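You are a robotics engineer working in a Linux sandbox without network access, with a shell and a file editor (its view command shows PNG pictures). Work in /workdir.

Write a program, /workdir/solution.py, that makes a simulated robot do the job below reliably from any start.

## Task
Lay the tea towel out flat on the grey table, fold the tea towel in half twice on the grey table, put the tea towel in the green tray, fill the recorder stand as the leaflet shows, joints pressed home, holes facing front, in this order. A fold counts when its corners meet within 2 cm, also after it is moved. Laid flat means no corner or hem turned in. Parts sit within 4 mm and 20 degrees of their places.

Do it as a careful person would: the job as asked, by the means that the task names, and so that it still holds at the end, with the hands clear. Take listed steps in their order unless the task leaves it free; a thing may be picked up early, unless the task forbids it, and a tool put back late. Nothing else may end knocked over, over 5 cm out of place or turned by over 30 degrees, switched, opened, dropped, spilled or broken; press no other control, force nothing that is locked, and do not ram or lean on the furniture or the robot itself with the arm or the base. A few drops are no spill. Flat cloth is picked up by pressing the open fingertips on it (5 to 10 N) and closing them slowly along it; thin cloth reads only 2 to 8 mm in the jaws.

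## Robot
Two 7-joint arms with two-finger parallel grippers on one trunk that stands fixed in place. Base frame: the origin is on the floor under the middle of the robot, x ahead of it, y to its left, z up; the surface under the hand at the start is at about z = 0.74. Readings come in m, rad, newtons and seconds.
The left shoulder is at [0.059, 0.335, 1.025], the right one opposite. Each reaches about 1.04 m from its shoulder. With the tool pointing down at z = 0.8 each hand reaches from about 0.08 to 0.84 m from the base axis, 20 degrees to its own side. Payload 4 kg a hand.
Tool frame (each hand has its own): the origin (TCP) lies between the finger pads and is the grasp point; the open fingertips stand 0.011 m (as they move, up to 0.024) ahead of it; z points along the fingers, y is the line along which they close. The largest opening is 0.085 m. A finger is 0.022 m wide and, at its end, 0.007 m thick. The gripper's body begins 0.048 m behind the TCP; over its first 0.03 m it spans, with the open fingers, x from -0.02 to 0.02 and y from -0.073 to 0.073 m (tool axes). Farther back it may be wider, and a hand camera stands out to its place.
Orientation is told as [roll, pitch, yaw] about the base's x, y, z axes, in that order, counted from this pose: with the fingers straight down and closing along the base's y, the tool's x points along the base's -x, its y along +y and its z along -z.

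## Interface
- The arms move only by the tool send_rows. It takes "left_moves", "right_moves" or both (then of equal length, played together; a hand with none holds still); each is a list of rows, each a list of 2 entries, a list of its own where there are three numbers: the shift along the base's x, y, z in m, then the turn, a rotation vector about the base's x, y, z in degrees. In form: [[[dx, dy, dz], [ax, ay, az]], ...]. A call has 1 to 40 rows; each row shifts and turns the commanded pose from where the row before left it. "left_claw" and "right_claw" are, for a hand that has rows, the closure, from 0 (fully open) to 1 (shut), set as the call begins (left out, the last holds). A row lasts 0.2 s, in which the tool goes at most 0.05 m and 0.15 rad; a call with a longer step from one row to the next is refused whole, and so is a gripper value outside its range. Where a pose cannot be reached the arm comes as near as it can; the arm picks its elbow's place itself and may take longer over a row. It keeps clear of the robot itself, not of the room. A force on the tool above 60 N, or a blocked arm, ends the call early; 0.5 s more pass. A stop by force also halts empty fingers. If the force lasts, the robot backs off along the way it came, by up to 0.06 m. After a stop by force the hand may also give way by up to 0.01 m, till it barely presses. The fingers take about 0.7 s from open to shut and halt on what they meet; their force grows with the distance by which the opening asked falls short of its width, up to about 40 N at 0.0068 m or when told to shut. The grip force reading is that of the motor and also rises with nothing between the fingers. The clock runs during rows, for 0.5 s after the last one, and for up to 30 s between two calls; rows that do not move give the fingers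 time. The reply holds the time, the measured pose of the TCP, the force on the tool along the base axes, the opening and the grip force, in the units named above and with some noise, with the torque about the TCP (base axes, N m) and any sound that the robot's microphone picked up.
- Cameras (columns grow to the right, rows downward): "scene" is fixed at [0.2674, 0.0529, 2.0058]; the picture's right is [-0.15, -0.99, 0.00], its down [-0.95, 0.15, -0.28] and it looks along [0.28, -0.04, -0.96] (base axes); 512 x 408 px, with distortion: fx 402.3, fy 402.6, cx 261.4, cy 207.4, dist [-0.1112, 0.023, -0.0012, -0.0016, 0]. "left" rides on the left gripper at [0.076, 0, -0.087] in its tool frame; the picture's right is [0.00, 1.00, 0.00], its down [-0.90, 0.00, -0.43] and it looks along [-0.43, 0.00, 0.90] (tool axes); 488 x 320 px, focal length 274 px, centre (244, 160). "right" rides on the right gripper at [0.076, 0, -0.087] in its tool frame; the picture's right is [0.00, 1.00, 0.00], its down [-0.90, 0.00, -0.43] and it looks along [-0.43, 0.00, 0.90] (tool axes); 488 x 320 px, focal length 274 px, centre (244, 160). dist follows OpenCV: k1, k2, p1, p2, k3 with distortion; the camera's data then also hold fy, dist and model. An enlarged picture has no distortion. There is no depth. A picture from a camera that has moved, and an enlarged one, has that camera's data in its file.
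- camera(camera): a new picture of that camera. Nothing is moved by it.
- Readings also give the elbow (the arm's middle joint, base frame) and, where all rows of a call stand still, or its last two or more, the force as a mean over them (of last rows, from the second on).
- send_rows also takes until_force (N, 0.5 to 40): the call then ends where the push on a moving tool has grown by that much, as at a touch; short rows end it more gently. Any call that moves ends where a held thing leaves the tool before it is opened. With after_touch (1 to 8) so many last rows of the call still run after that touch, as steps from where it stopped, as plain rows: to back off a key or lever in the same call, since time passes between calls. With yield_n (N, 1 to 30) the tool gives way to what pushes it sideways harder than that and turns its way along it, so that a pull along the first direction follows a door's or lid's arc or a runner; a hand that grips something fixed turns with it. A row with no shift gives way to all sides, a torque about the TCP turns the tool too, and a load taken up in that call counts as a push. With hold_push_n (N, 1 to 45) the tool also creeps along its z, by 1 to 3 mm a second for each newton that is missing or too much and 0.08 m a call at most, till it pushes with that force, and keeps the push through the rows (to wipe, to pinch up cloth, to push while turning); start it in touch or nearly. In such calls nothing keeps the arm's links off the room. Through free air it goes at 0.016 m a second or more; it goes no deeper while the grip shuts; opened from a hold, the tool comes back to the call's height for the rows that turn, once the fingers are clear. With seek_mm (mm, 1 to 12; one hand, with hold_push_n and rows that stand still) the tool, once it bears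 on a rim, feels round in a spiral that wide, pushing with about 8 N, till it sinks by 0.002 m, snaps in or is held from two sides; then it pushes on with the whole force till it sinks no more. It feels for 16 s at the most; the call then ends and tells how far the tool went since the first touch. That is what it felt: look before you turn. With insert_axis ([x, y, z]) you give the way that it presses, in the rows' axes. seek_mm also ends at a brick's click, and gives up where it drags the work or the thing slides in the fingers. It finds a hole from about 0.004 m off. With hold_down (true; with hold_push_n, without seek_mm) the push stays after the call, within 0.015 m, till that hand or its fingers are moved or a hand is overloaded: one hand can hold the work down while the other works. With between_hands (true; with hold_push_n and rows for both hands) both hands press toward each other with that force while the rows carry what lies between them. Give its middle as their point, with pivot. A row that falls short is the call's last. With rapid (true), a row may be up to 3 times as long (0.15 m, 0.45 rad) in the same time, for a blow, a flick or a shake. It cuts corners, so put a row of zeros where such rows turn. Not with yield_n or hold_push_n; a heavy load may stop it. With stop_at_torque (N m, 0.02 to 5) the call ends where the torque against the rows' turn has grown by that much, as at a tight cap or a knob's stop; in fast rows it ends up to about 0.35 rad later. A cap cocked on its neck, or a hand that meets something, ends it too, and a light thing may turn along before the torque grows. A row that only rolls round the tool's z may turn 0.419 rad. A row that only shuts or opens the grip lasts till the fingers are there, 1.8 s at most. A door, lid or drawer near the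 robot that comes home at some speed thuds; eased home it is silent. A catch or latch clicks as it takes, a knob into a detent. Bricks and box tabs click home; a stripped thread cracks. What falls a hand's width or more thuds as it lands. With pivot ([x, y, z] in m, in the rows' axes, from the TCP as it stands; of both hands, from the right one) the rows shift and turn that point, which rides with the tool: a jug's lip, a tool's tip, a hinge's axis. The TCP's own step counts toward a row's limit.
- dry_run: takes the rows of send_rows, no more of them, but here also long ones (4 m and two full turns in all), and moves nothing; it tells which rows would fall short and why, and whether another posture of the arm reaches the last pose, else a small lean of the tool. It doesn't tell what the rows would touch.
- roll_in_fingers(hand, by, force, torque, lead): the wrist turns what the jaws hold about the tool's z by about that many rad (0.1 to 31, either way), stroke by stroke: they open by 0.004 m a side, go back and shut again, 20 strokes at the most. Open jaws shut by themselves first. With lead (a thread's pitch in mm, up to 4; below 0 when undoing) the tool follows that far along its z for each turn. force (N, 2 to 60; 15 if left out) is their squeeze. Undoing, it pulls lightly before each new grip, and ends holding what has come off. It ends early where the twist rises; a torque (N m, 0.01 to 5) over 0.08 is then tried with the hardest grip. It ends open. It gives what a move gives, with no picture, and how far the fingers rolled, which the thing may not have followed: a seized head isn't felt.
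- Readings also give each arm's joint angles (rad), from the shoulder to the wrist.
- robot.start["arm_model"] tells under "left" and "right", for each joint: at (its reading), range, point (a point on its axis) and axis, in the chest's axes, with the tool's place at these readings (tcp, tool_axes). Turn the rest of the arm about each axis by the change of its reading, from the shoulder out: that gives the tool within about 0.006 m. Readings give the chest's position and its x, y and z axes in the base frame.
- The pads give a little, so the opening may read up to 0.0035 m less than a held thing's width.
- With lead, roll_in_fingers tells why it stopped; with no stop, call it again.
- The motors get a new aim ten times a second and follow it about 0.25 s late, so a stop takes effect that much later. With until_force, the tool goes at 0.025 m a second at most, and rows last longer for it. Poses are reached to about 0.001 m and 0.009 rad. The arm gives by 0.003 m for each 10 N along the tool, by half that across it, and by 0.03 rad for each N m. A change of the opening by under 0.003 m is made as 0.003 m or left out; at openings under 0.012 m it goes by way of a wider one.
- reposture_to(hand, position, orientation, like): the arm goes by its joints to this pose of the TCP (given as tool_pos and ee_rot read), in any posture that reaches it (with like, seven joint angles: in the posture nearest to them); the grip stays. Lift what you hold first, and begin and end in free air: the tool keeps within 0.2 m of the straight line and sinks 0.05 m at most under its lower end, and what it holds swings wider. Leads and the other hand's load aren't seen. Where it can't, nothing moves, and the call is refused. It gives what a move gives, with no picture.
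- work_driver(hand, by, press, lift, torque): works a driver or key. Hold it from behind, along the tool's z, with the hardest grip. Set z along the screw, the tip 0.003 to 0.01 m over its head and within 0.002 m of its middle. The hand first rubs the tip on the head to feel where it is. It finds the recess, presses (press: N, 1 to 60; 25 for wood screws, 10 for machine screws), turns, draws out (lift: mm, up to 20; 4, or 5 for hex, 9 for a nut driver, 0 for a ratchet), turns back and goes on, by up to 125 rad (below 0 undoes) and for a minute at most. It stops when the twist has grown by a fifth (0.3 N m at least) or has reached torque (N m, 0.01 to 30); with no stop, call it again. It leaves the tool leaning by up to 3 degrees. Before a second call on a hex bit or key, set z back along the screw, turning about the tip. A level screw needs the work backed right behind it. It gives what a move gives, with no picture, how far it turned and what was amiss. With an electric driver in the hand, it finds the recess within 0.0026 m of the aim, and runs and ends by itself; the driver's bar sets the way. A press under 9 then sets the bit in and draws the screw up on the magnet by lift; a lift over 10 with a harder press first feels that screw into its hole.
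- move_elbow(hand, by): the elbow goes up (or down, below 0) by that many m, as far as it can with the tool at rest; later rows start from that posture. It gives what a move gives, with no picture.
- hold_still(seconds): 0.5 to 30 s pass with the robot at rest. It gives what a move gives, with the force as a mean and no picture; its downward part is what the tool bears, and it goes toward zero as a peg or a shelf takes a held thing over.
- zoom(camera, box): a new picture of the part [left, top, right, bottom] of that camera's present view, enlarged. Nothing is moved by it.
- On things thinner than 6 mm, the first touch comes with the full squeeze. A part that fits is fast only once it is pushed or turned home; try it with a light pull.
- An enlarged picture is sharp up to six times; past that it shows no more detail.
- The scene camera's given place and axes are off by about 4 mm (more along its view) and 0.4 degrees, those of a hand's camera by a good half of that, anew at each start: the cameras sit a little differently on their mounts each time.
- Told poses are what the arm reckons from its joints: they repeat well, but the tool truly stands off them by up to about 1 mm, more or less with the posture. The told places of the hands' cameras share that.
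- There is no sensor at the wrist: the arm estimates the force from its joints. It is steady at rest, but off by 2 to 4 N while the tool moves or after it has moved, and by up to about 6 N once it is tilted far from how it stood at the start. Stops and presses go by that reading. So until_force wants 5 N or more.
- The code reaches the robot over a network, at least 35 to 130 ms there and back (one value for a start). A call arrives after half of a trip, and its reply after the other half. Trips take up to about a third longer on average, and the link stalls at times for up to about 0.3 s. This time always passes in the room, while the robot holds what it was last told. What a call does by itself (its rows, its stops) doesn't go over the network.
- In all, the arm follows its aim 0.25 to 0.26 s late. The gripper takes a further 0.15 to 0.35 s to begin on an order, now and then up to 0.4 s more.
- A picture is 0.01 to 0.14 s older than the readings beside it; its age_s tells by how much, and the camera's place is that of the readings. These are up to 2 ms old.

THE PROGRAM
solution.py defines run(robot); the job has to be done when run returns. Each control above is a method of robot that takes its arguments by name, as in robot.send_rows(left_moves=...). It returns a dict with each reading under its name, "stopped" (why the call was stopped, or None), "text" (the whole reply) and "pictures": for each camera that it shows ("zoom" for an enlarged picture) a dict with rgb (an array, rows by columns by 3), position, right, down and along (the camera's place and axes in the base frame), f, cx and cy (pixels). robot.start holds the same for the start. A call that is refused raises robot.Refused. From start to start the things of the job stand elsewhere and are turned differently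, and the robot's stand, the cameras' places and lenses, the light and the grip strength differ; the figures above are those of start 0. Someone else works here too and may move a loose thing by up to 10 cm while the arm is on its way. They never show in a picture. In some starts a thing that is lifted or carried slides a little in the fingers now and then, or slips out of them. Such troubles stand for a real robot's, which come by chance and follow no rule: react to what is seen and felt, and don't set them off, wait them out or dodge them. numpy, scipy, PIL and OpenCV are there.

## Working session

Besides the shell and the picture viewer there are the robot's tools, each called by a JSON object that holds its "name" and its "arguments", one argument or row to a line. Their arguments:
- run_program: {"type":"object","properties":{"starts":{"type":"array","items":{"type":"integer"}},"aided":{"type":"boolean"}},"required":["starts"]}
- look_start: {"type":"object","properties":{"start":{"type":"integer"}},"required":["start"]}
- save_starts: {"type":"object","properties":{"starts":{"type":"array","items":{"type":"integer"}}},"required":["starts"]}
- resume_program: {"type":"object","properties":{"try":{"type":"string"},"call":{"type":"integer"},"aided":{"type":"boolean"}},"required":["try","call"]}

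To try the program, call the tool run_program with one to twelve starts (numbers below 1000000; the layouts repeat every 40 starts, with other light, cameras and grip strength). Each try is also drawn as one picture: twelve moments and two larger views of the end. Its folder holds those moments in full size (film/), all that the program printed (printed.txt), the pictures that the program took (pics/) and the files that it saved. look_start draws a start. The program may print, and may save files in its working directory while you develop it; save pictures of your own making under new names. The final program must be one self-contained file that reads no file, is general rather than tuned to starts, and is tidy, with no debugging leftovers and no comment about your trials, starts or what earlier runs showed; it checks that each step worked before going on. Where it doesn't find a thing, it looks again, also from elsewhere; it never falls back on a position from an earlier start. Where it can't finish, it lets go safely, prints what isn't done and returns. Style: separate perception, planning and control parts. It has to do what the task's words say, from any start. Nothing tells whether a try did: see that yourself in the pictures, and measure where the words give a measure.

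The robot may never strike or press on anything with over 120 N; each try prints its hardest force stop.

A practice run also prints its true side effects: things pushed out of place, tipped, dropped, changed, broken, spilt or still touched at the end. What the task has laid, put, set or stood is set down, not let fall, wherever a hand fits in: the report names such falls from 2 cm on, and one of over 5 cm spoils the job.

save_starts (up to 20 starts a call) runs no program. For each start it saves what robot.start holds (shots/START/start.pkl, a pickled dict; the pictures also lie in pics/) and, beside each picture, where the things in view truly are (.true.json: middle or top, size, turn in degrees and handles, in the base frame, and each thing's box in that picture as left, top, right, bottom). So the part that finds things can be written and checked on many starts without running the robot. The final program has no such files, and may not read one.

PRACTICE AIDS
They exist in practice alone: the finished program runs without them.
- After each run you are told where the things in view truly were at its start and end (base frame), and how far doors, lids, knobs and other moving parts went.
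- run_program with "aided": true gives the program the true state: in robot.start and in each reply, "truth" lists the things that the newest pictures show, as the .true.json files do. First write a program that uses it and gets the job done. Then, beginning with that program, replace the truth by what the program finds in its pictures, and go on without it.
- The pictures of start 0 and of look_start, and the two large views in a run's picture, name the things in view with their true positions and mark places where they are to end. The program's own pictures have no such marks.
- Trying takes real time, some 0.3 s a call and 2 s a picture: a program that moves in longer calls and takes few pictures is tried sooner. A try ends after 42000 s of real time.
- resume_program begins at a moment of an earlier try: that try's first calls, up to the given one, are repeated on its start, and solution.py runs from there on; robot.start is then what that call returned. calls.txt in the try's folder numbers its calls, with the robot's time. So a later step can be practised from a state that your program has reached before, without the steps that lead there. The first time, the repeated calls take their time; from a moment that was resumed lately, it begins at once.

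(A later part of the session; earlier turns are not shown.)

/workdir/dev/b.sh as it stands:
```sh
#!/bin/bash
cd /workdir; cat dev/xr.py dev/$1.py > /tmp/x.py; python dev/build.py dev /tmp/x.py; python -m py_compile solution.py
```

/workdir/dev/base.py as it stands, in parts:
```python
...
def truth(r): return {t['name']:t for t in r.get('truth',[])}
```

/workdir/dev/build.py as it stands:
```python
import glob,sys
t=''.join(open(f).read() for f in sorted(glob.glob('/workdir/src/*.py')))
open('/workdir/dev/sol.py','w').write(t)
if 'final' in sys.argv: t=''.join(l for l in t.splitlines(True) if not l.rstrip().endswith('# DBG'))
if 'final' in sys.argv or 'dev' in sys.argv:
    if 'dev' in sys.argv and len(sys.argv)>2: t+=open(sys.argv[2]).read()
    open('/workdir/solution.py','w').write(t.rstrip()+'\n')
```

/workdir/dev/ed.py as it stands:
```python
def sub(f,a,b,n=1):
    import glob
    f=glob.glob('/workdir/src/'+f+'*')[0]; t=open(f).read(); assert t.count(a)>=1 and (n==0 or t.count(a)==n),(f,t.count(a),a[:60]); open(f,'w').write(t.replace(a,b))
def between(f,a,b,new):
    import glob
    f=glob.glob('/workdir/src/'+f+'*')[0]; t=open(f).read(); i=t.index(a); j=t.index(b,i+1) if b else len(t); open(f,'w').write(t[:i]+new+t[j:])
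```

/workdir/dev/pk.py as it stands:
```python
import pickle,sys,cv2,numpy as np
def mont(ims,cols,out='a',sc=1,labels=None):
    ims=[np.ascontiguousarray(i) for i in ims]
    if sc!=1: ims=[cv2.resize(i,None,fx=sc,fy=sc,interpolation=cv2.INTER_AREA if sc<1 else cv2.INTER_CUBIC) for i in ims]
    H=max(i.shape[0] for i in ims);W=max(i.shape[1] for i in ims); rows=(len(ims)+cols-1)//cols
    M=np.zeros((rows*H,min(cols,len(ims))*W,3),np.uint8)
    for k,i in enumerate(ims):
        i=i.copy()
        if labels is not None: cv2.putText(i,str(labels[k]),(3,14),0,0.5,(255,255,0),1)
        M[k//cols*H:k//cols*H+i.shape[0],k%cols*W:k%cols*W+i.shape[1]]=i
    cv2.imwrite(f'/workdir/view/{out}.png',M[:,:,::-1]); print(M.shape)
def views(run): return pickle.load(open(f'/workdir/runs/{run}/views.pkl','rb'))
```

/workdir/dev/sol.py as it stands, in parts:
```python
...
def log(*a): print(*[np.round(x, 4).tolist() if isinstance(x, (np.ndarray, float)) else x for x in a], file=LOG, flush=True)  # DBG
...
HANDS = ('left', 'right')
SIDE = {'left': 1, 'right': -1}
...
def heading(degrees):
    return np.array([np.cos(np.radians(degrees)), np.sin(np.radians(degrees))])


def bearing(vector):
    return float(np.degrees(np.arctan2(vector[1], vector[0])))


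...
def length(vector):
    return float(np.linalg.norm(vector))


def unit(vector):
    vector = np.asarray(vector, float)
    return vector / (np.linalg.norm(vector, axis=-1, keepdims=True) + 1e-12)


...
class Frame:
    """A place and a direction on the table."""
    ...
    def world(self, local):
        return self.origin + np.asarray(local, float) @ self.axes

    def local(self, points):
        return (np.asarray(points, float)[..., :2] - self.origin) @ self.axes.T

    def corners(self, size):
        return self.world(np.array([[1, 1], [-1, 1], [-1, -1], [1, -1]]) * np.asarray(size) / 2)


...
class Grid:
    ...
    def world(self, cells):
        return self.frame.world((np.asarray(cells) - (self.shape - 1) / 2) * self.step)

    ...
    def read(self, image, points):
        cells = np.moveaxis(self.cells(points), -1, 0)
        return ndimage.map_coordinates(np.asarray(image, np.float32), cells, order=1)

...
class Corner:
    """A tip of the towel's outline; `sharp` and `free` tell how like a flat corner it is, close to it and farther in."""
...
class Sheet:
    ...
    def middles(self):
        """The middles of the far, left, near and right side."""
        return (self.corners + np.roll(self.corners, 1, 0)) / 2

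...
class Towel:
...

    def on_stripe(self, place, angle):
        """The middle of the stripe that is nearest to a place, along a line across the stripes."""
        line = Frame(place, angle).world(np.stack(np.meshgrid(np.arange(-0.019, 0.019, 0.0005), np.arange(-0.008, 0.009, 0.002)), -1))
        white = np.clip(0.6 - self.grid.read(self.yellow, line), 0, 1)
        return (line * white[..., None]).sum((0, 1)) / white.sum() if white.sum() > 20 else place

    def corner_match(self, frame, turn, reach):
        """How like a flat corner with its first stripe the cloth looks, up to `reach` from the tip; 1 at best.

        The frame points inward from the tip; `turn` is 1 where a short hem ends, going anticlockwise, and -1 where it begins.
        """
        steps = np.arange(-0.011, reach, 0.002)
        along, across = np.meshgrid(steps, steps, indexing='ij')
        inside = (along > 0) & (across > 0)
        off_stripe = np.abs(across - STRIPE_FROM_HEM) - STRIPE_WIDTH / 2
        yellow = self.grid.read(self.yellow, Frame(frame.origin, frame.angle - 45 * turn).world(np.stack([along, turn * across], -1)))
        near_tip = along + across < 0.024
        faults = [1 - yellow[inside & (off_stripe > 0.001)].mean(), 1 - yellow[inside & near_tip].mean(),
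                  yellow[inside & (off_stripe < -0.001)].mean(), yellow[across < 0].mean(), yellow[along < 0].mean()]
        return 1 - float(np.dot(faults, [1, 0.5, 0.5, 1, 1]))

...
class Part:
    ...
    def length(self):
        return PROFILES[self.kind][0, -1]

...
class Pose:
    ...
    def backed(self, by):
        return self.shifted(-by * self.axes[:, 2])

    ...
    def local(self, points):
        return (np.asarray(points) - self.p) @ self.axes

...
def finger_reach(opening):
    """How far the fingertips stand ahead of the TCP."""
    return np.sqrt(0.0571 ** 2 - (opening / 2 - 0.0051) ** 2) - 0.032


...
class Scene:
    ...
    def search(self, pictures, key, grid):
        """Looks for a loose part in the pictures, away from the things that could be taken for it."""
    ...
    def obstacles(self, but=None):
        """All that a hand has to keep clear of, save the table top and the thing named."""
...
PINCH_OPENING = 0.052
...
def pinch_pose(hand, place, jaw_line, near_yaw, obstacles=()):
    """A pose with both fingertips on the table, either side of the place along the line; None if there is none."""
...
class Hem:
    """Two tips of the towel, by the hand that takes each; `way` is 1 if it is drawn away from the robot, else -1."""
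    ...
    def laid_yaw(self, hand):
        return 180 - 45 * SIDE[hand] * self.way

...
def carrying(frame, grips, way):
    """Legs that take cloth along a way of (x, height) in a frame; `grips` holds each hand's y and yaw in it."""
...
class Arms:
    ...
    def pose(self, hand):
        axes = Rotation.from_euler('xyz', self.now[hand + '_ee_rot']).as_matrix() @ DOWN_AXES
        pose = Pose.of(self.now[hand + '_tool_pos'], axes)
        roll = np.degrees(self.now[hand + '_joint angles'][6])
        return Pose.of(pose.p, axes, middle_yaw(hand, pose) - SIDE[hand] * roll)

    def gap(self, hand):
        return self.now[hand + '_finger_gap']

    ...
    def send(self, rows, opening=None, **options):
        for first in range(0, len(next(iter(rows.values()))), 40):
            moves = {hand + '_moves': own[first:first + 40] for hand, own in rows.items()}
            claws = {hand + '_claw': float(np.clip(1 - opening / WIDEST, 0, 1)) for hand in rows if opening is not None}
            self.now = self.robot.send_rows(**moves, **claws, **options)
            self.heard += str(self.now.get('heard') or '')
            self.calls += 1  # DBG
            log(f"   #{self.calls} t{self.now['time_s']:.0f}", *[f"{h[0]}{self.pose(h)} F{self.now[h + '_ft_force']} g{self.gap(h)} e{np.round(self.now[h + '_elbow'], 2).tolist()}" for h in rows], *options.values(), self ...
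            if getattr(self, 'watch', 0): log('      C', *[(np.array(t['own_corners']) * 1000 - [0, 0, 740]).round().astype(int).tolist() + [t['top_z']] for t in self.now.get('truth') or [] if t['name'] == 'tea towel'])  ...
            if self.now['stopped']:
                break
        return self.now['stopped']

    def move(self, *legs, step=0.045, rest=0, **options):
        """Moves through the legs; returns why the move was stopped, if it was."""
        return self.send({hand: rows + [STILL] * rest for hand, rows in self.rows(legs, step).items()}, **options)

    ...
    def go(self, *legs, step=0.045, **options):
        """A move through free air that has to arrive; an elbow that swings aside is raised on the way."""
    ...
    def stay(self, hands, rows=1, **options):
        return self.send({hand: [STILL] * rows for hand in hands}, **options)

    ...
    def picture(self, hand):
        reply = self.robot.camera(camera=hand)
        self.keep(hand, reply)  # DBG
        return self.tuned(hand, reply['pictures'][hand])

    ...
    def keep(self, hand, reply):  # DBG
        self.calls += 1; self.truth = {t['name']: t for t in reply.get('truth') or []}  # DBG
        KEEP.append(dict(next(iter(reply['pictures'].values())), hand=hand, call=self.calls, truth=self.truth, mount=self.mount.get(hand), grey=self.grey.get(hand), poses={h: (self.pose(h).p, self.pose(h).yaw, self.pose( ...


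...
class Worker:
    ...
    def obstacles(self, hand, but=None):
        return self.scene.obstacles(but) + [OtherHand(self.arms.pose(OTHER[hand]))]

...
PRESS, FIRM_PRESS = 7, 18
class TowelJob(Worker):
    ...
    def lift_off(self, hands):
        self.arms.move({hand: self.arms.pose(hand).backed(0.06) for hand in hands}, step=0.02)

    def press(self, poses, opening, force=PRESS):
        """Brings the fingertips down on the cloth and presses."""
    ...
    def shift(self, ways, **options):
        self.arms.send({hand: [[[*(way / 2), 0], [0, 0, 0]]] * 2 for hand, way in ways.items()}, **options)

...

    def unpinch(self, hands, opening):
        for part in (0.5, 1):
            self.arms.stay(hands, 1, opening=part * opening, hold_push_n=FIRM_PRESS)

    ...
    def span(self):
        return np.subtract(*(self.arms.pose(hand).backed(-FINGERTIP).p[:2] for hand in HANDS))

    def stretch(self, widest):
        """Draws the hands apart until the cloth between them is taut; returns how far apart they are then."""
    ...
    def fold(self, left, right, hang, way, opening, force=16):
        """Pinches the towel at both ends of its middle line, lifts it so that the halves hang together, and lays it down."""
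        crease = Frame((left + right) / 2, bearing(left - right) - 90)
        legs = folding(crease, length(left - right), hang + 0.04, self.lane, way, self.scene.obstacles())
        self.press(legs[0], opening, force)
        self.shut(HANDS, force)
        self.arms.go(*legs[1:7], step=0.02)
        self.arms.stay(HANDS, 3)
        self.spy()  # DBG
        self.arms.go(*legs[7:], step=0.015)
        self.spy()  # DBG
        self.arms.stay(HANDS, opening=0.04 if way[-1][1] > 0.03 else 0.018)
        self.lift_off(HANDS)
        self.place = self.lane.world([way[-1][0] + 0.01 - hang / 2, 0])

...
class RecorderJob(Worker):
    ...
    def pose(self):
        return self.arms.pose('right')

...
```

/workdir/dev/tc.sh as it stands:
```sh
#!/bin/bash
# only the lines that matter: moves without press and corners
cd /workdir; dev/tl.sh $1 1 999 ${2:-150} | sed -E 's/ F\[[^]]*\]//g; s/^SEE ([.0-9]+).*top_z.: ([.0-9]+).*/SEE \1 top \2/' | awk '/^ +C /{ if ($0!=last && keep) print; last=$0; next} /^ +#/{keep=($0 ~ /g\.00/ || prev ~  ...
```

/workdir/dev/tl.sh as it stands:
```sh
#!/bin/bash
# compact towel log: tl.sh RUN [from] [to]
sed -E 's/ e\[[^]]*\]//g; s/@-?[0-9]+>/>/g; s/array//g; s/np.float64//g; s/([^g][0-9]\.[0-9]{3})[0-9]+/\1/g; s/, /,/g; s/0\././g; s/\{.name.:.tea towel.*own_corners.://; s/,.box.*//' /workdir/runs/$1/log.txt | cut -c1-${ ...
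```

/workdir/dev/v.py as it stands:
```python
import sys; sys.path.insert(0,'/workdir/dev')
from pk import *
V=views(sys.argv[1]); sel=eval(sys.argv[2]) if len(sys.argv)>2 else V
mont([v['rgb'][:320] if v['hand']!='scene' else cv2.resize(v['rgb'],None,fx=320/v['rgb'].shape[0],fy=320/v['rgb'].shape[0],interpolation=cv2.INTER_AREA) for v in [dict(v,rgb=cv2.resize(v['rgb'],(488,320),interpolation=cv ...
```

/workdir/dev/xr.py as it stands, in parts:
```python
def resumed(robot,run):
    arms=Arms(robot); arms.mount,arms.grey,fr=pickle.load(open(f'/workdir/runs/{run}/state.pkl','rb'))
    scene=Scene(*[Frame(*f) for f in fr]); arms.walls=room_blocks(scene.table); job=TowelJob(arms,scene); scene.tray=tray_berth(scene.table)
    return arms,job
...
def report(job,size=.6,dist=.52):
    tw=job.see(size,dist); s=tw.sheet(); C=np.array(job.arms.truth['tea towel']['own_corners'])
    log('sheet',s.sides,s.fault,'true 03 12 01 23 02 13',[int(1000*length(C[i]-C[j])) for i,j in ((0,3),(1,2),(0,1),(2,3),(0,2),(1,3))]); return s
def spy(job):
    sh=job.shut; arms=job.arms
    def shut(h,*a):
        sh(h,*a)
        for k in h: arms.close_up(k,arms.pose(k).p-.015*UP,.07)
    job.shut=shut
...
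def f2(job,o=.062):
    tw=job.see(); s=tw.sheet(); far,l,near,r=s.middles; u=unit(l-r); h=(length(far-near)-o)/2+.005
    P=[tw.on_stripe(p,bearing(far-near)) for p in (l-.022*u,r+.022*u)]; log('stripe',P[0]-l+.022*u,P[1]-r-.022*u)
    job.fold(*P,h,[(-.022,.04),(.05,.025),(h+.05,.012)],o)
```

{"name": "resume_program", "arguments": {
  "try": "039_start36",
  "call": 98,
  "aided": true
}}

```text
start 36: the program ran to its end; ended at 304 s after 44 calls; force stops 0; side effects: none; picture: runs/051_start36/film.png
truly, at the start (base frame, m): tea towel middle [0.486, 0.074, 0.757], its own corners [[0.389, 0.022, 0.755], [0.453, 0.073, 0.741], [0.649, 0.028, 0.761], [0.46, 0.207, 0.741]], 30% lying open; grey table top [0.593, 0.044, 0.74], turned -87.0 degrees; towel tray top [0.472, 0.345, 0.744], turned -96.0 degrees; recorder stand middle [0.474, -0.141, 0.765], turned -117.0 degrees; cleaning rod middle [0.668, -0.444, 0.855], turned -98.0 degrees; cream foot joint middle [0.485, -0.354, 0.781], turned -98.0 degrees; red foot joint middle [0.431, -0.485, 0.754], turned 161.0 degrees; blue foot joint middle [0.422, -0.345, 0.781], turned -98.0 degrees; cream middle joint middle [0.538, -0.431, 0.835], turned -98.0 degrees; cream head joint middle [0.612, -0.373, 0.811], turned -98.0 degrees; red middle joint middle [0.602, -0.44, 0.835], turned -98.0 degrees; red head joint middle [0.548, -0.364, 0.811], turned -98.0 degrees; blue middle joint middle [0.675, -0.382, 0.835], turned -98.0 degrees; blue head joint middle [0.475, -0.422, 0.811], turned -98.0 degrees; drying board middle [0.543, -0.397, 0.759], turned -98.0 degrees; green tray middle [0.472, 0.345, 0.755], turned -96.0 degrees
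truly, at the end (base frame, m): tea towel middle [0.367, 0.146, 0.746], its own corners [[0.305, 0.268, 0.741], [0.321, 0.246, 0.745], [0.238, 0.113, 0.73], [0.237, 0.138, 0.725]], 35% lying open; grey table top [0.593, 0.044, 0.74], turned -87.0 degrees; towel tray top [0.413, 0.511, 0.744], turned -87.0 degrees; recorder stand middle [0.474, -0.141, 0.765], turned -117.0 degrees; cleaning rod middle [0.668, -0.444, 0.855], turned -98.0 degrees; cream foot joint middle [0.485, -0.354, 0.781], turned -98.0 degrees; red foot joint middle [0.431, -0.485, 0.754], turned 161.0 degrees; blue foot joint middle [0.422, -0.345, 0.781], turned -98.0 degrees; cream middle joint middle [0.538, -0.431, 0.835], turned -98.0 degrees; cream head joint middle [0.612, -0.373, 0.811], turned -98.0 degrees; red middle joint middle [0.602, -0.44, 0.835], turned -98.0 degrees; red head joint middle [0.548, -0.364, 0.811], turned -98.0 degrees; blue middle joint middle [0.675, -0.382, 0.835], turned -98.0 degrees; blue head joint middle [0.475, -0.422, 0.811], turned -98.0 degrees; drying board middle [0.543, -0.397, 0.759], turned -98.0 degrees
```

```bash
cd /workdir && dev/tc.sh 051_start36; python dev/v.py 051_start36 'V[:2]+V[3:]' 4 .8
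```

```text
SEE .057 top .749
sheet [.289,.192,.301,.194] .004 true 03 12 01 23 02 13 [7,10,292,295,302,285]
SEE .057 top .749
sheet [.190,.300,.193,.290] .004 true 03 12 01 23 02 13 [7,10,292,294,301,284]
RESUME AT 12
SEE .057 top .749
stripe [-.002,-.001] [-.003,-.003]
   #27 t278 l<[.421,.230,.766] y308 l0> g.01 r<[.511,.117,.766] y128 l1> g.0045 16  
      C [[505,330,2],[321,174,5],[313,162,2],[503,326,1],.764]
   #30 t284 l<[.237,.234,.916] y273 l7> g.0088 r<[.245,.085,.909] y93 l7> g.004  
      C [[229,262,24],[216,234,44],[240,89,-56],[319,129,1],.911]
   #31 t284 l<[.242,.234,.924] y273 l6> g.0088 r<[.248,.088,.924] y93 l6> g.004  
      C [[250,262,30],[221,232,51],[231,91,-43],[313,123,1],.919]
   #32 t286 l<[.242,.234,.924] y273 l6> g.0088 r<[.248,.088,.924] y93 l6> g.004  
      C [[245,260,29],[221,232,51],[232,89,-42],[313,123,1],.919]
   #35 t291 l<[.434,.244,.773] y273 l1> g.0088 r<[.442,.099,.774] y93 l0> g.004  
      C [[305,268,1],[321,246,5],[239,112,-8],[238,137,-13],.77]
   #38 t292 l<[.434,.243,.774] y273 l1> g.0175 r<[.442,.099,.773] y93 l0> g.018  
      C [[305,268,1],[321,246,5],[238,113,-10],[237,138,-15],.768]
   #39 t294 l<[.434,.243,.834] y273 l1> g.0175 r<[.441,.100,.835] y93 l0> g.018  
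      C [[305,268,1],[321,246,5],[238,113,-10],[237,138,-15],.766]
SEE .039 top .76
sheet [.214,.170,.218,.221] .056 true 03 12 01 23 02 13 [147,157,27,25,169,138]
(512, 1560, 3)
```

View /workdir/view/a.png

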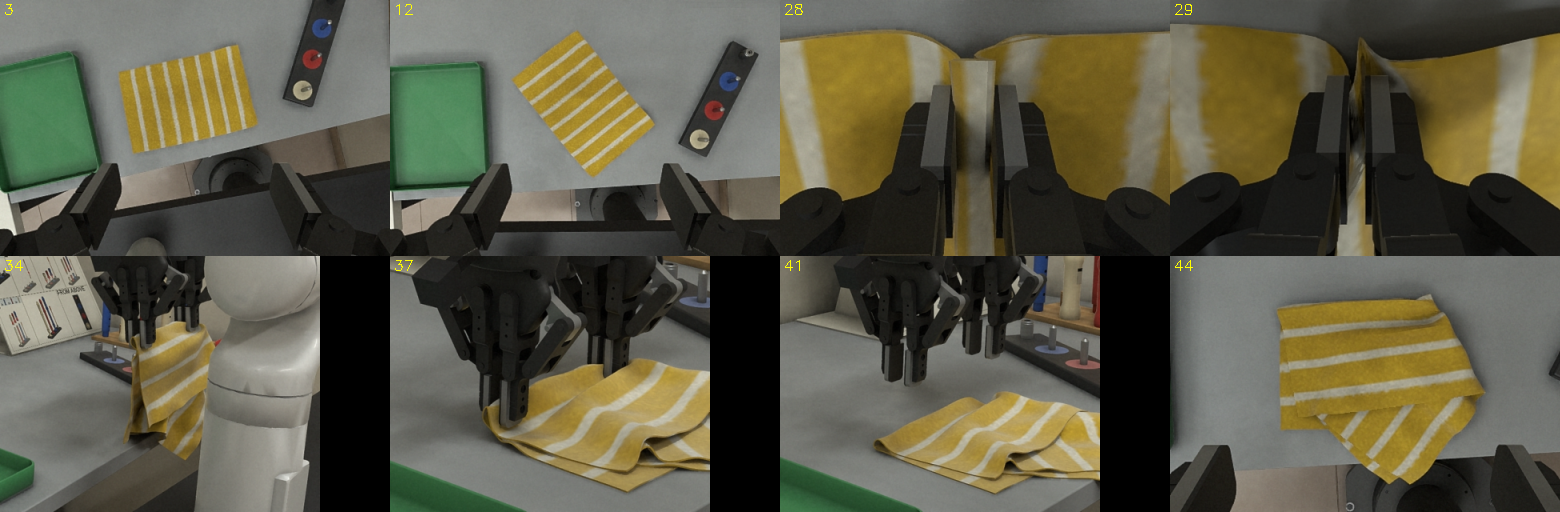

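```bash
cd /workdir && cp -r src /tmp/src_centreline; cp -r src dev/src_centreline
cat > /tmp/e.py <<'EOF'
import sys; sys.path.insert(0,'dev')
from ed import *
sub('70',"            self.calls += 1  # DBG\n            log(","            self.calls += 1; self.truth = {**getattr(self, 'truth', {}), **{t['name']: t for t in self.now.get('truth') or []}}  # DBG\n            log(")
sub('70',"self.truth = {t['name']: t for t in reply.get('truth') or []}","self.truth = {**getattr(self, 'truth', {}), **{t['name']: t for t in reply.get('truth') or []}}")
EOF
python /tmp/e.py; cat >> dev/xr.py <<'EOF'
def lower(job,frame,half):
    C=np.array(job.arms.truth['tea towel']['own_corners']); C=C[C[:,2]<.762][:,:2]
    return {h:min(C,key=lambda c:length(c-frame.world([0,SIDE[h]*half]))) for h in HANDS}
def z1(job,s):
    arms,lane=job.arms,job.lane; a=bearing(s.middles[0]-s.middles[2])
    hem=Hem({'left':Corner(s.corners[1],a-45,1,1,0),'right':Corner(s.corners[2],a+45,1,1,0)},-1)
    pinches=hem.pinches(lane,job.scene.obstacles()); along=unit(hem.across)
    job.press(pinches, PINCH_OPENING)
    job.shift({hand: -SIDE[hand] * 0.009 * along for hand in HANDS}, hold_push_n=PRESS)
    job.shut(HANDS)
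    grips = lambda width: {hand: (SIDE[hand] * width / 2, hem.laid_yaw(hand)) for hand in HANDS}
    arms.go({hand: arms.pose(hand).backed(0.05) for hand in HANDS},*carrying(lane, grips(min(length(job.span()), 0.19)), [(.1, 0.22), (.1, 0.41)]), step=0.03)
    held = grips(job.stretch(0.25)); m=max(.03,.35-lane.origin[0])
    legs=carrying(lane,held,[(-.025,.41),(-.025,.3),(m+.125,.2),(m+.275,.12),(m+.2,.135),(m+.13,.1),(m+.095,.06)])
    arms.go(legs[0],step=.025); arms.stay(HANDS,3); arms.go(*legs[1:4],step=.02); job.spy(); arms.go(*legs[4:],step=.015); job.spy()
    for h in HANDS: arms.picture(h)
    low=lower(job,Frame(lane.world([m,0]),lane.angle),.145); f=Frame((low['left']+low['right'])/2,bearing(low['left']-low['right'])-90); log('low',lane.local(f.origin),m,f.angle)
    down={h:pinch_pose(h,f.world([.046,y]),f.angle+yaw-90,f.angle+yaw) for h,(y,yaw) in held.items()}
    arms.go({h:p.backed(.02) for h,p in down.items()},down,step=.012)
    arms.stay(HANDS, 3, hold_push_n=5)
    for h in HANDS: arms.picture(h)
    for part in (0.5, 1):
        job.shift({hand: heading(f.angle + SIDE[hand] * 135) * PINCH_OPENING / 4 for hand in HANDS},opening=part * PINCH_OPENING, hold_push_n=5)
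    job.lift_off(HANDS); job.spy(); job.place=f.world([.1,0])
EOF
cat > dev/x4.py <<'EOF'
def test(robot):
    arms,job=resumed(robot,'036_start36'); L=job.lane; job.place=L.world([.23,0]); s=report(job); arms.watch=1
    z1(job,s); s=report(job,.4)
EOF
dev/b.sh x4
```

```text
(no output)
```

{"name": "resume_program", "arguments": {
  "try": "038_start36",
  "call": 75,
  "aided": true
}}

```text
start 36: the program ran to its end; ended at 220 s after 43 calls; force stops 0; side effects: none; picture: runs/052_start36/film.png
truly, at the start (base frame, m): tea towel middle [0.486, 0.074, 0.757], its own corners [[0.389, 0.022, 0.755], [0.453, 0.073, 0.741], [0.649, 0.028, 0.761], [0.46, 0.207, 0.741]], 30% lying open; grey table top [0.593, 0.044, 0.74], turned -87.0 degrees; towel tray top [0.472, 0.345, 0.744], turned -96.0 degrees; recorder stand middle [0.474, -0.141, 0.765], turned -117.0 degrees; cleaning rod middle [0.668, -0.444, 0.855], turned -98.0 degrees; cream foot joint middle [0.485, -0.354, 0.781], turned -98.0 degrees; red foot joint middle [0.431, -0.485, 0.754], turned 161.0 degrees; blue foot joint middle [0.422, -0.345, 0.781], turned -98.0 degrees; cream middle joint middle [0.538, -0.431, 0.835], turned -98.0 degrees; cream head joint middle [0.612, -0.373, 0.811], turned -98.0 degrees; red middle joint middle [0.602, -0.44, 0.835], turned -98.0 degrees; red head joint middle [0.548, -0.364, 0.811], turned -98.0 degrees; blue middle joint middle [0.675, -0.382, 0.835], turned -98.0 degrees; blue head joint middle [0.475, -0.422, 0.811], turned -98.0 degrees; drying board middle [0.543, -0.397, 0.759], turned -98.0 degrees; green tray middle [0.472, 0.345, 0.755], turned -96.0 degrees
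truly, at the end (base frame, m): tea towel middle [0.448, 0.11, 0.743], its own corners [[0.39, 0.24, 0.743], [0.385, -0.04, 0.744], [0.381, -0.053, 0.741], [0.326, 0.232, 0.741]], 51% lying open; grey table top [0.593, 0.044, 0.74], turned -87.0 degrees; towel tray top [0.413, 0.511, 0.744], turned -87.0 degrees; recorder stand middle [0.474, -0.141, 0.765], turned -117.0 degrees; cleaning rod middle [0.668, -0.444, 0.855], turned -98.0 degrees; cream foot joint middle [0.485, -0.354, 0.781], turned -98.0 degrees; red foot joint middle [0.431, -0.485, 0.754], turned 161.0 degrees; blue foot joint middle [0.422, -0.345, 0.781], turned -98.0 degrees; cream middle joint middle [0.538, -0.431, 0.835], turned -98.0 degrees; cream head joint middle [0.612, -0.373, 0.811], turned -98.0 degrees; red middle joint middle [0.602, -0.44, 0.835], turned -98.0 degrees; red head joint middle [0.548, -0.364, 0.811], turned -98.0 degrees; blue middle joint middle [0.675, -0.382, 0.835], turned -98.0 degrees; blue head joint middle [0.475, -0.422, 0.811], turned -98.0 degrees; drying board middle [0.543, -0.397, 0.759], turned -98.0 degrees
```

```bash
cd /workdir && dev/tc.sh 052_start36 | awk 'NR<8||/stretch/{p=NR<8?1:2} NR==8{p=0} p'; python dev/v.py 052_start36 'V[1:]' 4 .8
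```

```text
SEE .112 top .751
sheet [.288,.390,.292,.382] .006 true 03 12 01 23 02 13 [391,384,290,288,489,478]
   #12 t178 l<[.346,.282,.766] y229 l6> g.002 r<[.368,.070,.765] y139 l0> g.0027 7  
      C [[332,300,1],[355,60,1],[713,61,1],[686,346,1],.765]
   #13 t182 l<[.361,.263,1.169] y228 l0> g.002 r<[.371,.071,1.166] y138 l0> g.0027  
      C [[335,270,386],[357,63,396],[463,7,88],[385,268,49],1.159]
   #14 t182 l<[.361,.265,1.169] y228 l0> g.002 r<[.371,.068,1.166] y138 l0> g.0027  
stretch .224 [3.585,3.560,4.709,3.091,3.550,4.619,8.190]
   #21 t189 l<[.360,.278,1.168] y228 l0> g.002 r<[.372,.056,1.166] y138 l0> g.0027  
      C [[355,276,364],[359,49,395],[449,-1,84],[367,262,47],1.158]
   #22 t191 l<[.236,.271,1.171] y228 l0> g.002 r<[.247,.050,1.171] y138 l0> g.0027  
      C [[232,269,366],[234,43,401],[302,-16,87],[216,249,51],1.164]
   #23 t192 l<[.236,.272,1.171] y228 l0> g.002 r<[.247,.050,1.171] y138 l0> g.0027  
      C [[232,269,366],[234,43,401],[315,-10,88],[233,252,51],1.164]
   #24 t198 l<[.618,.291,.882] y228 l0> g.002 r<[.629,.069,.882] y138 l2> g.0027  
      C [[613,286,77],[617,62,110],[397,-35,1],[335,249,1],.875]
   #27 t202 l<[.438,.283,.821] y228 l0> g.002 r<[.450,.061,.821] y138 l0> g.0027  
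      C [[438,282,15],[437,54,51],[398,-35,1],[335,249,1],.816]
low [.096,-.061] .082 12.507
   #32 t205 l<[.388,.224,.772] y237 l0> g.002 r<[.435,.008,.769] y147 l0> g.0027  
      C [[397,250,3],[422,-2,2],[394,-42,1],[331,243,1],.765]
   #33 t206 l<[.387,.224,.773] y237 l0> g.002 r<[.436,.009,.766] y147 l0> g.0027 5  
      C [[397,250,3],[423,-2,2],[394,-42,1],[331,243,1],.761]
   #36 t208 l<[.376,.231,.772] y237 l0> g.0265 r<[.429,-.001,.766] y147 l0> g.0255 5  
      C [[395,249,3],[410,-21,2],[387,-49,1],[331,240,1],.762]
   #37 t209 l<[.365,.239,.769] y237 l0> g.0525 r<[.421,-.013,.763] y147 l0> g.0515 5  
      C [[387,244,2],[395,-44,2],[383,-54,1],[326,230,1],.756]
SEE .057 top .7
sheet [.296,.191,.293,.192] .004 true 03 12 01 23 02 13 [64,13,280,290,293,278]
(512, 1560, 3)
```

View /workdir/view/a.png

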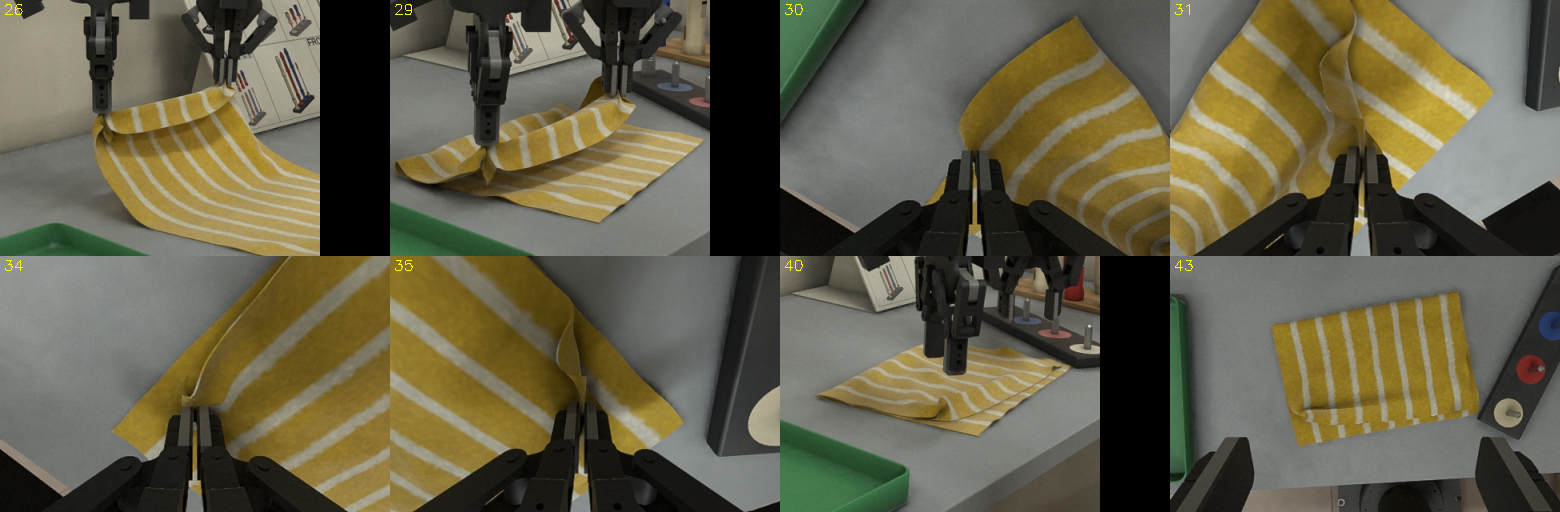

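```bash
cd /workdir
cat > /tmp/e.py <<'EOF'
import sys; sys.path.insert(0,'dev')
from ed import *
between('80','    def shut(','    def unpinch','''    def shut(self, hands, force=PRESS, to=0.0):
        for opening in (*np.arange(self.arms.gap('left') - 0.011, max(to + 0.004, 0.013), -0.011), to):
            self.arms.stay(hands, 2, opening=opening, hold_push_n=force)

''')
sub('80','''        self.press(legs[0], opening, force)
        self.shut(HANDS, force)
''','''        self.press(legs[0], opening, force)
        self.shut(HANDS, force, 0.016)
        self.arms.move({hand: pose.backed(0.012) for hand, pose in legs[0].items()}, step=0.01)
        self.arms.stay(HANDS, opening=opening)
        self.spy()  # DBG
        self.arms.move({hand: pose.backed(finger_reach(opening) - finger_reach(0)) for hand, pose in legs[0].items()}, step=0.01)
        self.arms.stay(HANDS, 3, hold_push_n=force)
        self.shut(HANDS, force)
''')
EOF
python /tmp/e.py; sed -i 's/job.fold(\*P,h,\[(-.022,.04),(.05,.025),(h+.05,.012)\],o)/job.fold(*P,h-.01,[(-.022,.04),(.05,.04),(h+.04,.03)],o)/' dev/xr.py; cat > dev/x4.py <<'EOF'
def test(robot):
    arms,job=resumed(robot,'036_start36'); L=job.lane; job.place=L.world([.2,0]); arms.watch=1; spy(job)
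    f2(job,.064); job.spy(); s=report(job,.3,.45)
EOF
dev/b.sh x4
```

```text
(no output)
```

{"name": "resume_program", "arguments": {
  "try": "051_start36",
  "call": 110,
  "aided": true
}}

```text
start 36: the program ran to its end; ended at 318 s after 45 calls; force stops 0; side effects: none; picture: runs/053_start36/film.png
truly, at the start (base frame, m): tea towel middle [0.486, 0.074, 0.757], its own corners [[0.389, 0.022, 0.755], [0.453, 0.073, 0.741], [0.649, 0.028, 0.761], [0.46, 0.207, 0.741]], 30% lying open; grey table top [0.593, 0.044, 0.74], turned -87.0 degrees; towel tray top [0.472, 0.345, 0.744], turned -96.0 degrees; recorder stand middle [0.474, -0.141, 0.765], turned -117.0 degrees; cleaning rod middle [0.668, -0.444, 0.855], turned -98.0 degrees; cream foot joint middle [0.485, -0.354, 0.781], turned -98.0 degrees; red foot joint middle [0.431, -0.485, 0.754], turned 161.0 degrees; blue foot joint middle [0.422, -0.345, 0.781], turned -98.0 degrees; cream middle joint middle [0.538, -0.431, 0.835], turned -98.0 degrees; cream head joint middle [0.612, -0.373, 0.811], turned -98.0 degrees; red middle joint middle [0.602, -0.44, 0.835], turned -98.0 degrees; red head joint middle [0.548, -0.364, 0.811], turned -98.0 degrees; blue middle joint middle [0.675, -0.382, 0.835], turned -98.0 degrees; blue head joint middle [0.475, -0.422, 0.811], turned -98.0 degrees; drying board middle [0.543, -0.397, 0.759], turned -98.0 degrees; green tray middle [0.472, 0.345, 0.755], turned -96.0 degrees
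truly, at the end (base frame, m): tea towel middle [0.407, 0.174, 0.744], its own corners [[0.339, 0.269, 0.741], [0.332, 0.259, 0.747], [0.321, 0.255, 0.743], [0.339, 0.265, 0.743]], 27% lying open; grey table top [0.593, 0.044, 0.74], turned -87.0 degrees; towel tray top [0.413, 0.511, 0.744], turned -87.0 degrees; recorder stand middle [0.474, -0.141, 0.765], turned -117.0 degrees; cleaning rod middle [0.668, -0.444, 0.855], turned -98.0 degrees; cream foot joint middle [0.485, -0.354, 0.781], turned -98.0 degrees; red foot joint middle [0.431, -0.485, 0.754], turned 161.0 degrees; blue foot joint middle [0.422, -0.345, 0.781], turned -98.0 degrees; cream middle joint middle [0.538, -0.431, 0.835], turned -98.0 degrees; cream head joint middle [0.612, -0.373, 0.811], turned -98.0 degrees; red middle joint middle [0.602, -0.44, 0.835], turned -98.0 degrees; red head joint middle [0.548, -0.364, 0.811], turned -98.0 degrees; blue middle joint middle [0.675, -0.382, 0.835], turned -98.0 degrees; blue head joint middle [0.475, -0.422, 0.811], turned -98.0 degrees; drying board middle [0.543, -0.397, 0.759], turned -98.0 degrees
```

```bash
cd /workdir && cat > dev/tg.sh <<'EOF'
#!/bin/bash
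# gaps and corners only
cd /workdir; dev/tl.sh $1 1 999 400 | sed -E 's/^SEE ([.0-9]+).*top_z.: ([.0-9]+).*/SEE \1 top \2/' | python -c "
import sys,re
last=None
for l in sys.stdin:
    l=l.strip()
    if l.startswith('#'): head=l.split()[0]+' '+' '.join(re.findall(r'g(\.\d+)',l))+' '+re.search(r'<(\[.*?\])',l).group(1)
    elif l.startswith('C '):
        if l!=last: print(head,l[2:].replace('],[',' ').replace('[','').replace(']',''))
        last=l
    elif 'elbow' not in l: print(l[:200])
"
EOF
chmod +x dev/tg.sh; dev/tg.sh 053_start36; python dev/v.py 053_start36 '[v for v in V[1:]]' 4 .8
```

```text
#1 .0615 [.420,-.369,1.100] 524,345,2 297,161,5 291,153,2 519,339,1,.749
SEE .057 top .749
stripe [-.002,-.001] [-.003,-.003]
#10 .0653 .0655 [.419,.231,.759] 522,345,2 300,160,5 294,152,2 518,339,1,.75
#11 .0548 .056 [.419,.230,.762] 517,345,2 305,162,5 299,154,2 513,339,1,.755
#12 .0435 .0435 [.42,.230,.764] 513,342,2 310,163,5 304,155,2 509,336,1,.757
#13 .0325 .0333 [.419,.229,.765] 508,338,2 313,166,5 308,158,2 503,332,1,.76
#14 .0208 .022 [.420,.230,.766] 505,335,2 318,176,5 312,168,2 500,329,1,.764
#15 .0165 .0165 [.420,.230,.766] 503,332,2 319,178,5 313,171,3 498,326,1,.766
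#18 .0155 .016 [.415,.232,.773] 502,327,2 312,166,5 306,158,2 497,322,1,.773
#19 .064 .064 [.415,.232,.773] 502,327,2 311,166,5 305,159,2 497,322,1,.773
#23 .0653 .0653 [.418,.230,.759] 502,328,2 311,166,5 306,159,2 497,322,1,.773
#24 .0548 .0548 [.420,.229,.762] 498,326,2 316,169,5 311,162,2 493,320,1,.776
#25 .0432 .044 [.420,.229,.764] 493,322,2 321,171,5 315,164,2 489,316,1,.779
#26 .032 .032 [.420,.229,.765] 489,318,2 325,173,5 319,166,2 484,313,1,.784
#27 .0208 .0205 [.42,.229,.766] 484,315,1 329,177,5 324,170,2 478,309,1,.784
#28 .0047 .0035 [.419,.229,.766] 485,312,2 333,177,5 326,167,2 482,307,1,.784
#31 .0045 .0035 [.239,.235,.905] 254,265,40 221,257,44 232,251,25 237,260,39,.923
#32 .0045 .0035 [.241,.234,.913] 253,262,46 228,253,50 237,247,31 240,257,46,.93
#33 .0045 .0035 [.241,.234,.912] 249,262,46 221,252,50 231,246,31 235,256,46,.93
#36 .0045 .0035 [.424,.243,.792] 341,269,1 332,259,7 322,255,3 341,265,3,.811
#39 .0175 .0175 [.423,.243,.792] 339,269,1 331,259,7 320,255,3 339,265,3,.798
#40 .0175 .0175 [.423,.243,.852] 339,269,1 332,259,7 321,255,3 339,265,3,.757
SEE .028 top .757
sheet [.192,.148,.201,.139] .010 true 03 12 01 23 02 13 [4,12,13,20,22,10]
(768, 1560, 3)
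```

View /workdir/view/a.png

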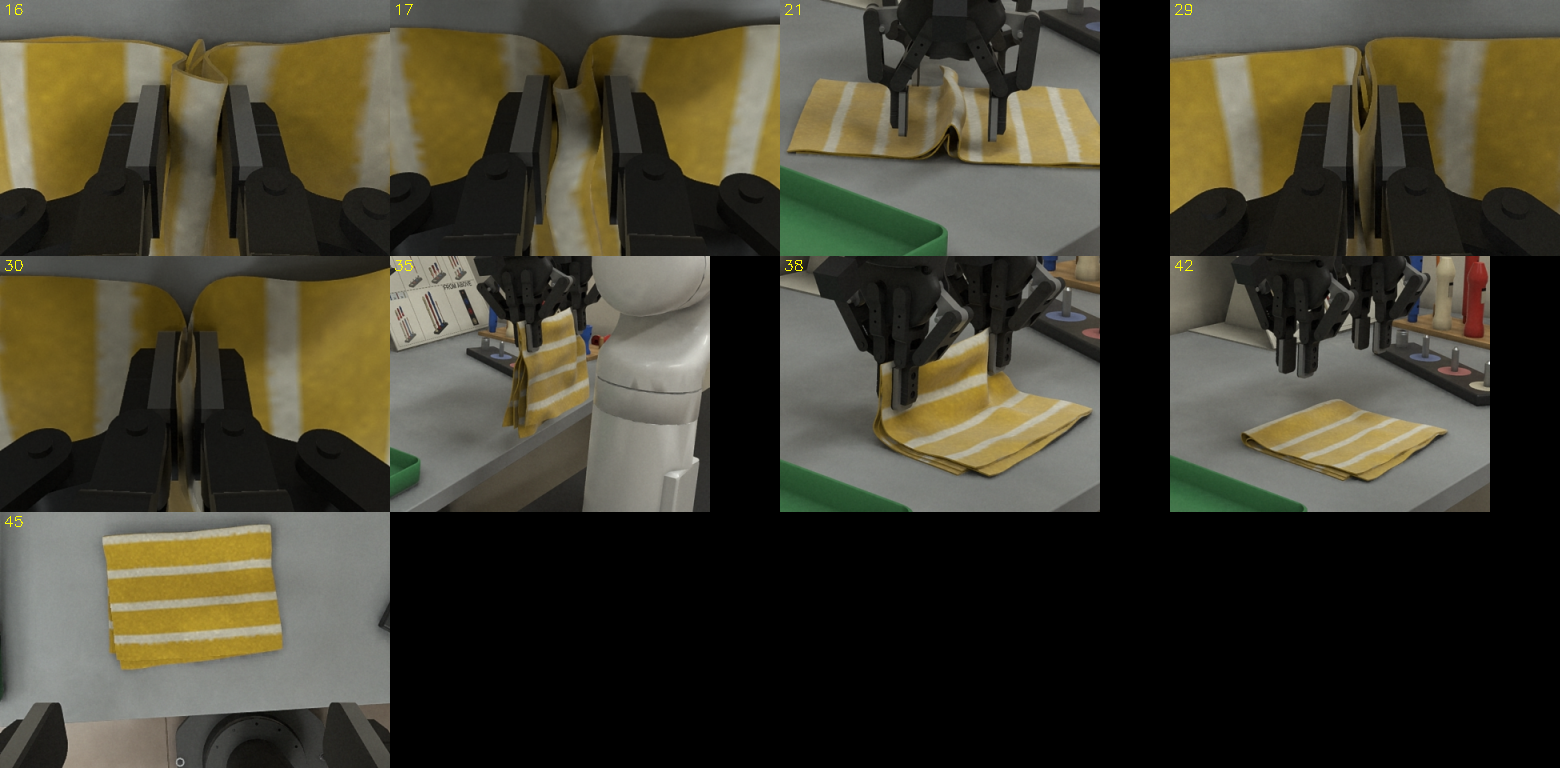

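```bash
cd /workdir
cat > /tmp/e.py <<'EOF'
import sys; sys.path.insert(0,'dev')
from ed import *
sub('80',"        self.arms.stay(HANDS, opening=0.04 if way[-1][1] > 0.03 else 0.018)\n","""        if way[-1][1] < 0.02:
            self.arms.stay(HANDS, 3, hold_push_n=PRESS)
            self.arms.move({hand: self.arms.pose(hand).backed(0.008) for hand in HANDS})
        self.arms.stay(HANDS, opening=0.04 if way[-1][1] > 0.03 else 0.024)
""")
between('30','    def on_stripe','    def corner_match','')
t=open('dev/xr.py').read()
i=t.index("    P=[tw.on_stripe"); j=t.index("def lower")
open('dev/xr.py','w').write(t[:i]+"    job.fold(l-.022*u,r+.022*u,h-.01,[(-.022,.04),(.05,.03),(h+.02,.011)],o)\n")
EOF
python /tmp/e.py; cat > dev/x4.py <<'EOF'
def test(robot):
    arms,job=resumed(robot,'036_start36'); L=job.lane; job.place=L.world([.2,0]); arms.watch=1
    f2(job,.064); job.spy(); s=report(job,.3,.45)
EOF
dev/b.sh x4
```

```text
(no output)
```

{"name": "resume_program", "arguments": {
  "try": "051_start36",
  "call": 110,
  "aided": true
}}

```text
start 36: the program ran to its end; ended at 317 s after 43 calls; force stops 0; side effects: none; picture: runs/054_start36/film.png
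truly, at the start (base frame, m): tea towel middle [0.486, 0.074, 0.757], its own corners [[0.389, 0.022, 0.755], [0.453, 0.073, 0.741], [0.649, 0.028, 0.761], [0.46, 0.207, 0.741]], 30% lying open; grey table top [0.593, 0.044, 0.74], turned -87.0 degrees; towel tray top [0.472, 0.345, 0.744], turned -96.0 degrees; recorder stand middle [0.474, -0.141, 0.765], turned -117.0 degrees; cleaning rod middle [0.668, -0.444, 0.855], turned -98.0 degrees; cream foot joint middle [0.485, -0.354, 0.781], turned -98.0 degrees; red foot joint middle [0.431, -0.485, 0.754], turned 161.0 degrees; blue foot joint middle [0.422, -0.345, 0.781], turned -98.0 degrees; cream middle joint middle [0.538, -0.431, 0.835], turned -98.0 degrees; cream head joint middle [0.612, -0.373, 0.811], turned -98.0 degrees; red middle joint middle [0.602, -0.44, 0.835], turned -98.0 degrees; red head joint middle [0.548, -0.364, 0.811], turned -98.0 degrees; blue middle joint middle [0.675, -0.382, 0.835], turned -98.0 degrees; blue head joint middle [0.475, -0.422, 0.811], turned -98.0 degrees; drying board middle [0.543, -0.397, 0.759], turned -98.0 degrees; green tray middle [0.472, 0.345, 0.755], turned -96.0 degrees
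truly, at the end (base frame, m): tea towel middle [0.38, 0.174, 0.744], its own corners [[0.321, 0.268, 0.741], [0.319, 0.235, 0.746], [0.293, 0.268, 0.742], [0.318, 0.262, 0.742]], 29% lying open; grey table top [0.593, 0.044, 0.74], turned -87.0 degrees; towel tray top [0.413, 0.511, 0.744], turned -87.0 degrees; recorder stand middle [0.474, -0.141, 0.765], turned -117.0 degrees; cleaning rod middle [0.668, -0.444, 0.855], turned -98.0 degrees; cream foot joint middle [0.485, -0.354, 0.781], turned -98.0 degrees; red foot joint middle [0.431, -0.485, 0.754], turned 161.0 degrees; blue foot joint middle [0.422, -0.345, 0.781], turned -98.0 degrees; cream middle joint middle [0.538, -0.431, 0.835], turned -98.0 degrees; cream head joint middle [0.612, -0.373, 0.811], turned -98.0 degrees; red middle joint middle [0.602, -0.44, 0.835], turned -98.0 degrees; red head joint middle [0.548, -0.364, 0.811], turned -98.0 degrees; blue middle joint middle [0.675, -0.382, 0.835], turned -98.0 degrees; blue head joint middle [0.475, -0.422, 0.811], turned -98.0 degrees; drying board middle [0.543, -0.397, 0.759], turned -98.0 degrees
```

```bash
cd /workdir && dev/tg.sh 054_start36 | tail -n +9; python dev/v.py 054_start36 '[v for v in V[2:]]' 4 .8
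```

```text
#16 .0147 .016 [.417,.233,.773] 505,326,2 311,169,5 304,158,1 504,322,1,.776
#17 .064 .064 [.417,.233,.773] 503,333,2 311,169,5 304,159,1 502,328,1,.772
#21 .0653 .0653 [.420,.231,.76] 503,333,3 311,169,5 304,159,1 502,329,1,.774
#22 .054 .0548 [.421,.231,.762] 498,331,3 315,171,5 308,159,2 498,326,1,.777
#23 .0432 .0435 [.421,.230,.764] 494,327,3 320,174,5 312,161,2 494,322,1,.777
#24 .032 .0325 [.421,.231,.765] 490,324,2 324,178,5 316,166,2 490,319,1,.777
#25 .0205 .0208 [.421,.231,.766] 485,321,2 329,183,5 321,171,2 484,316,1,.781
#26 .004 .0112 [.422,.231,.766] 481,320,2 341,191,4 326,172,2 481,315,1,.783
#27 .004 .0045 [.239,.234,.905] 249,261,40 187,217,75 218,264,29 231,255,38,.923
#28 .004 .0045 [.240,.234,.912] 259,259,47 195,220,80 235,264,35 241,254,44,.93
#29 .004 .0045 [.240,.234,.912] 253,259,46 192,218,80 216,261,36 234,253,44,.93
#32 .004 .0047 [.405,.242,.775] 313,267,1 318,231,6 288,267,2 312,261,2,.793
#35 .004 .0035 [.405,.241,.775] 313,266,1 319,231,6 288,266,2 312,261,2,.792
#36 .004 .0035 [.405,.241,.780] 321,268,1 323,232,6 294,268,2 318,262,2,.798
#37 .024 .0235 [.405,.241,.780] 321,268,1 320,235,6 294,268,2 318,262,2,.79
#38 .024 .0235 [.404,.241,.841] 321,268,1 319,235,6 293,268,2 318,262,2,.776
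SEE .030 top .776
sheet [.192,.154,.193,.161] .011 true 03 12 01 23 02 13 [6,42,33,25,28,27]
(256, 1560, 3)
```

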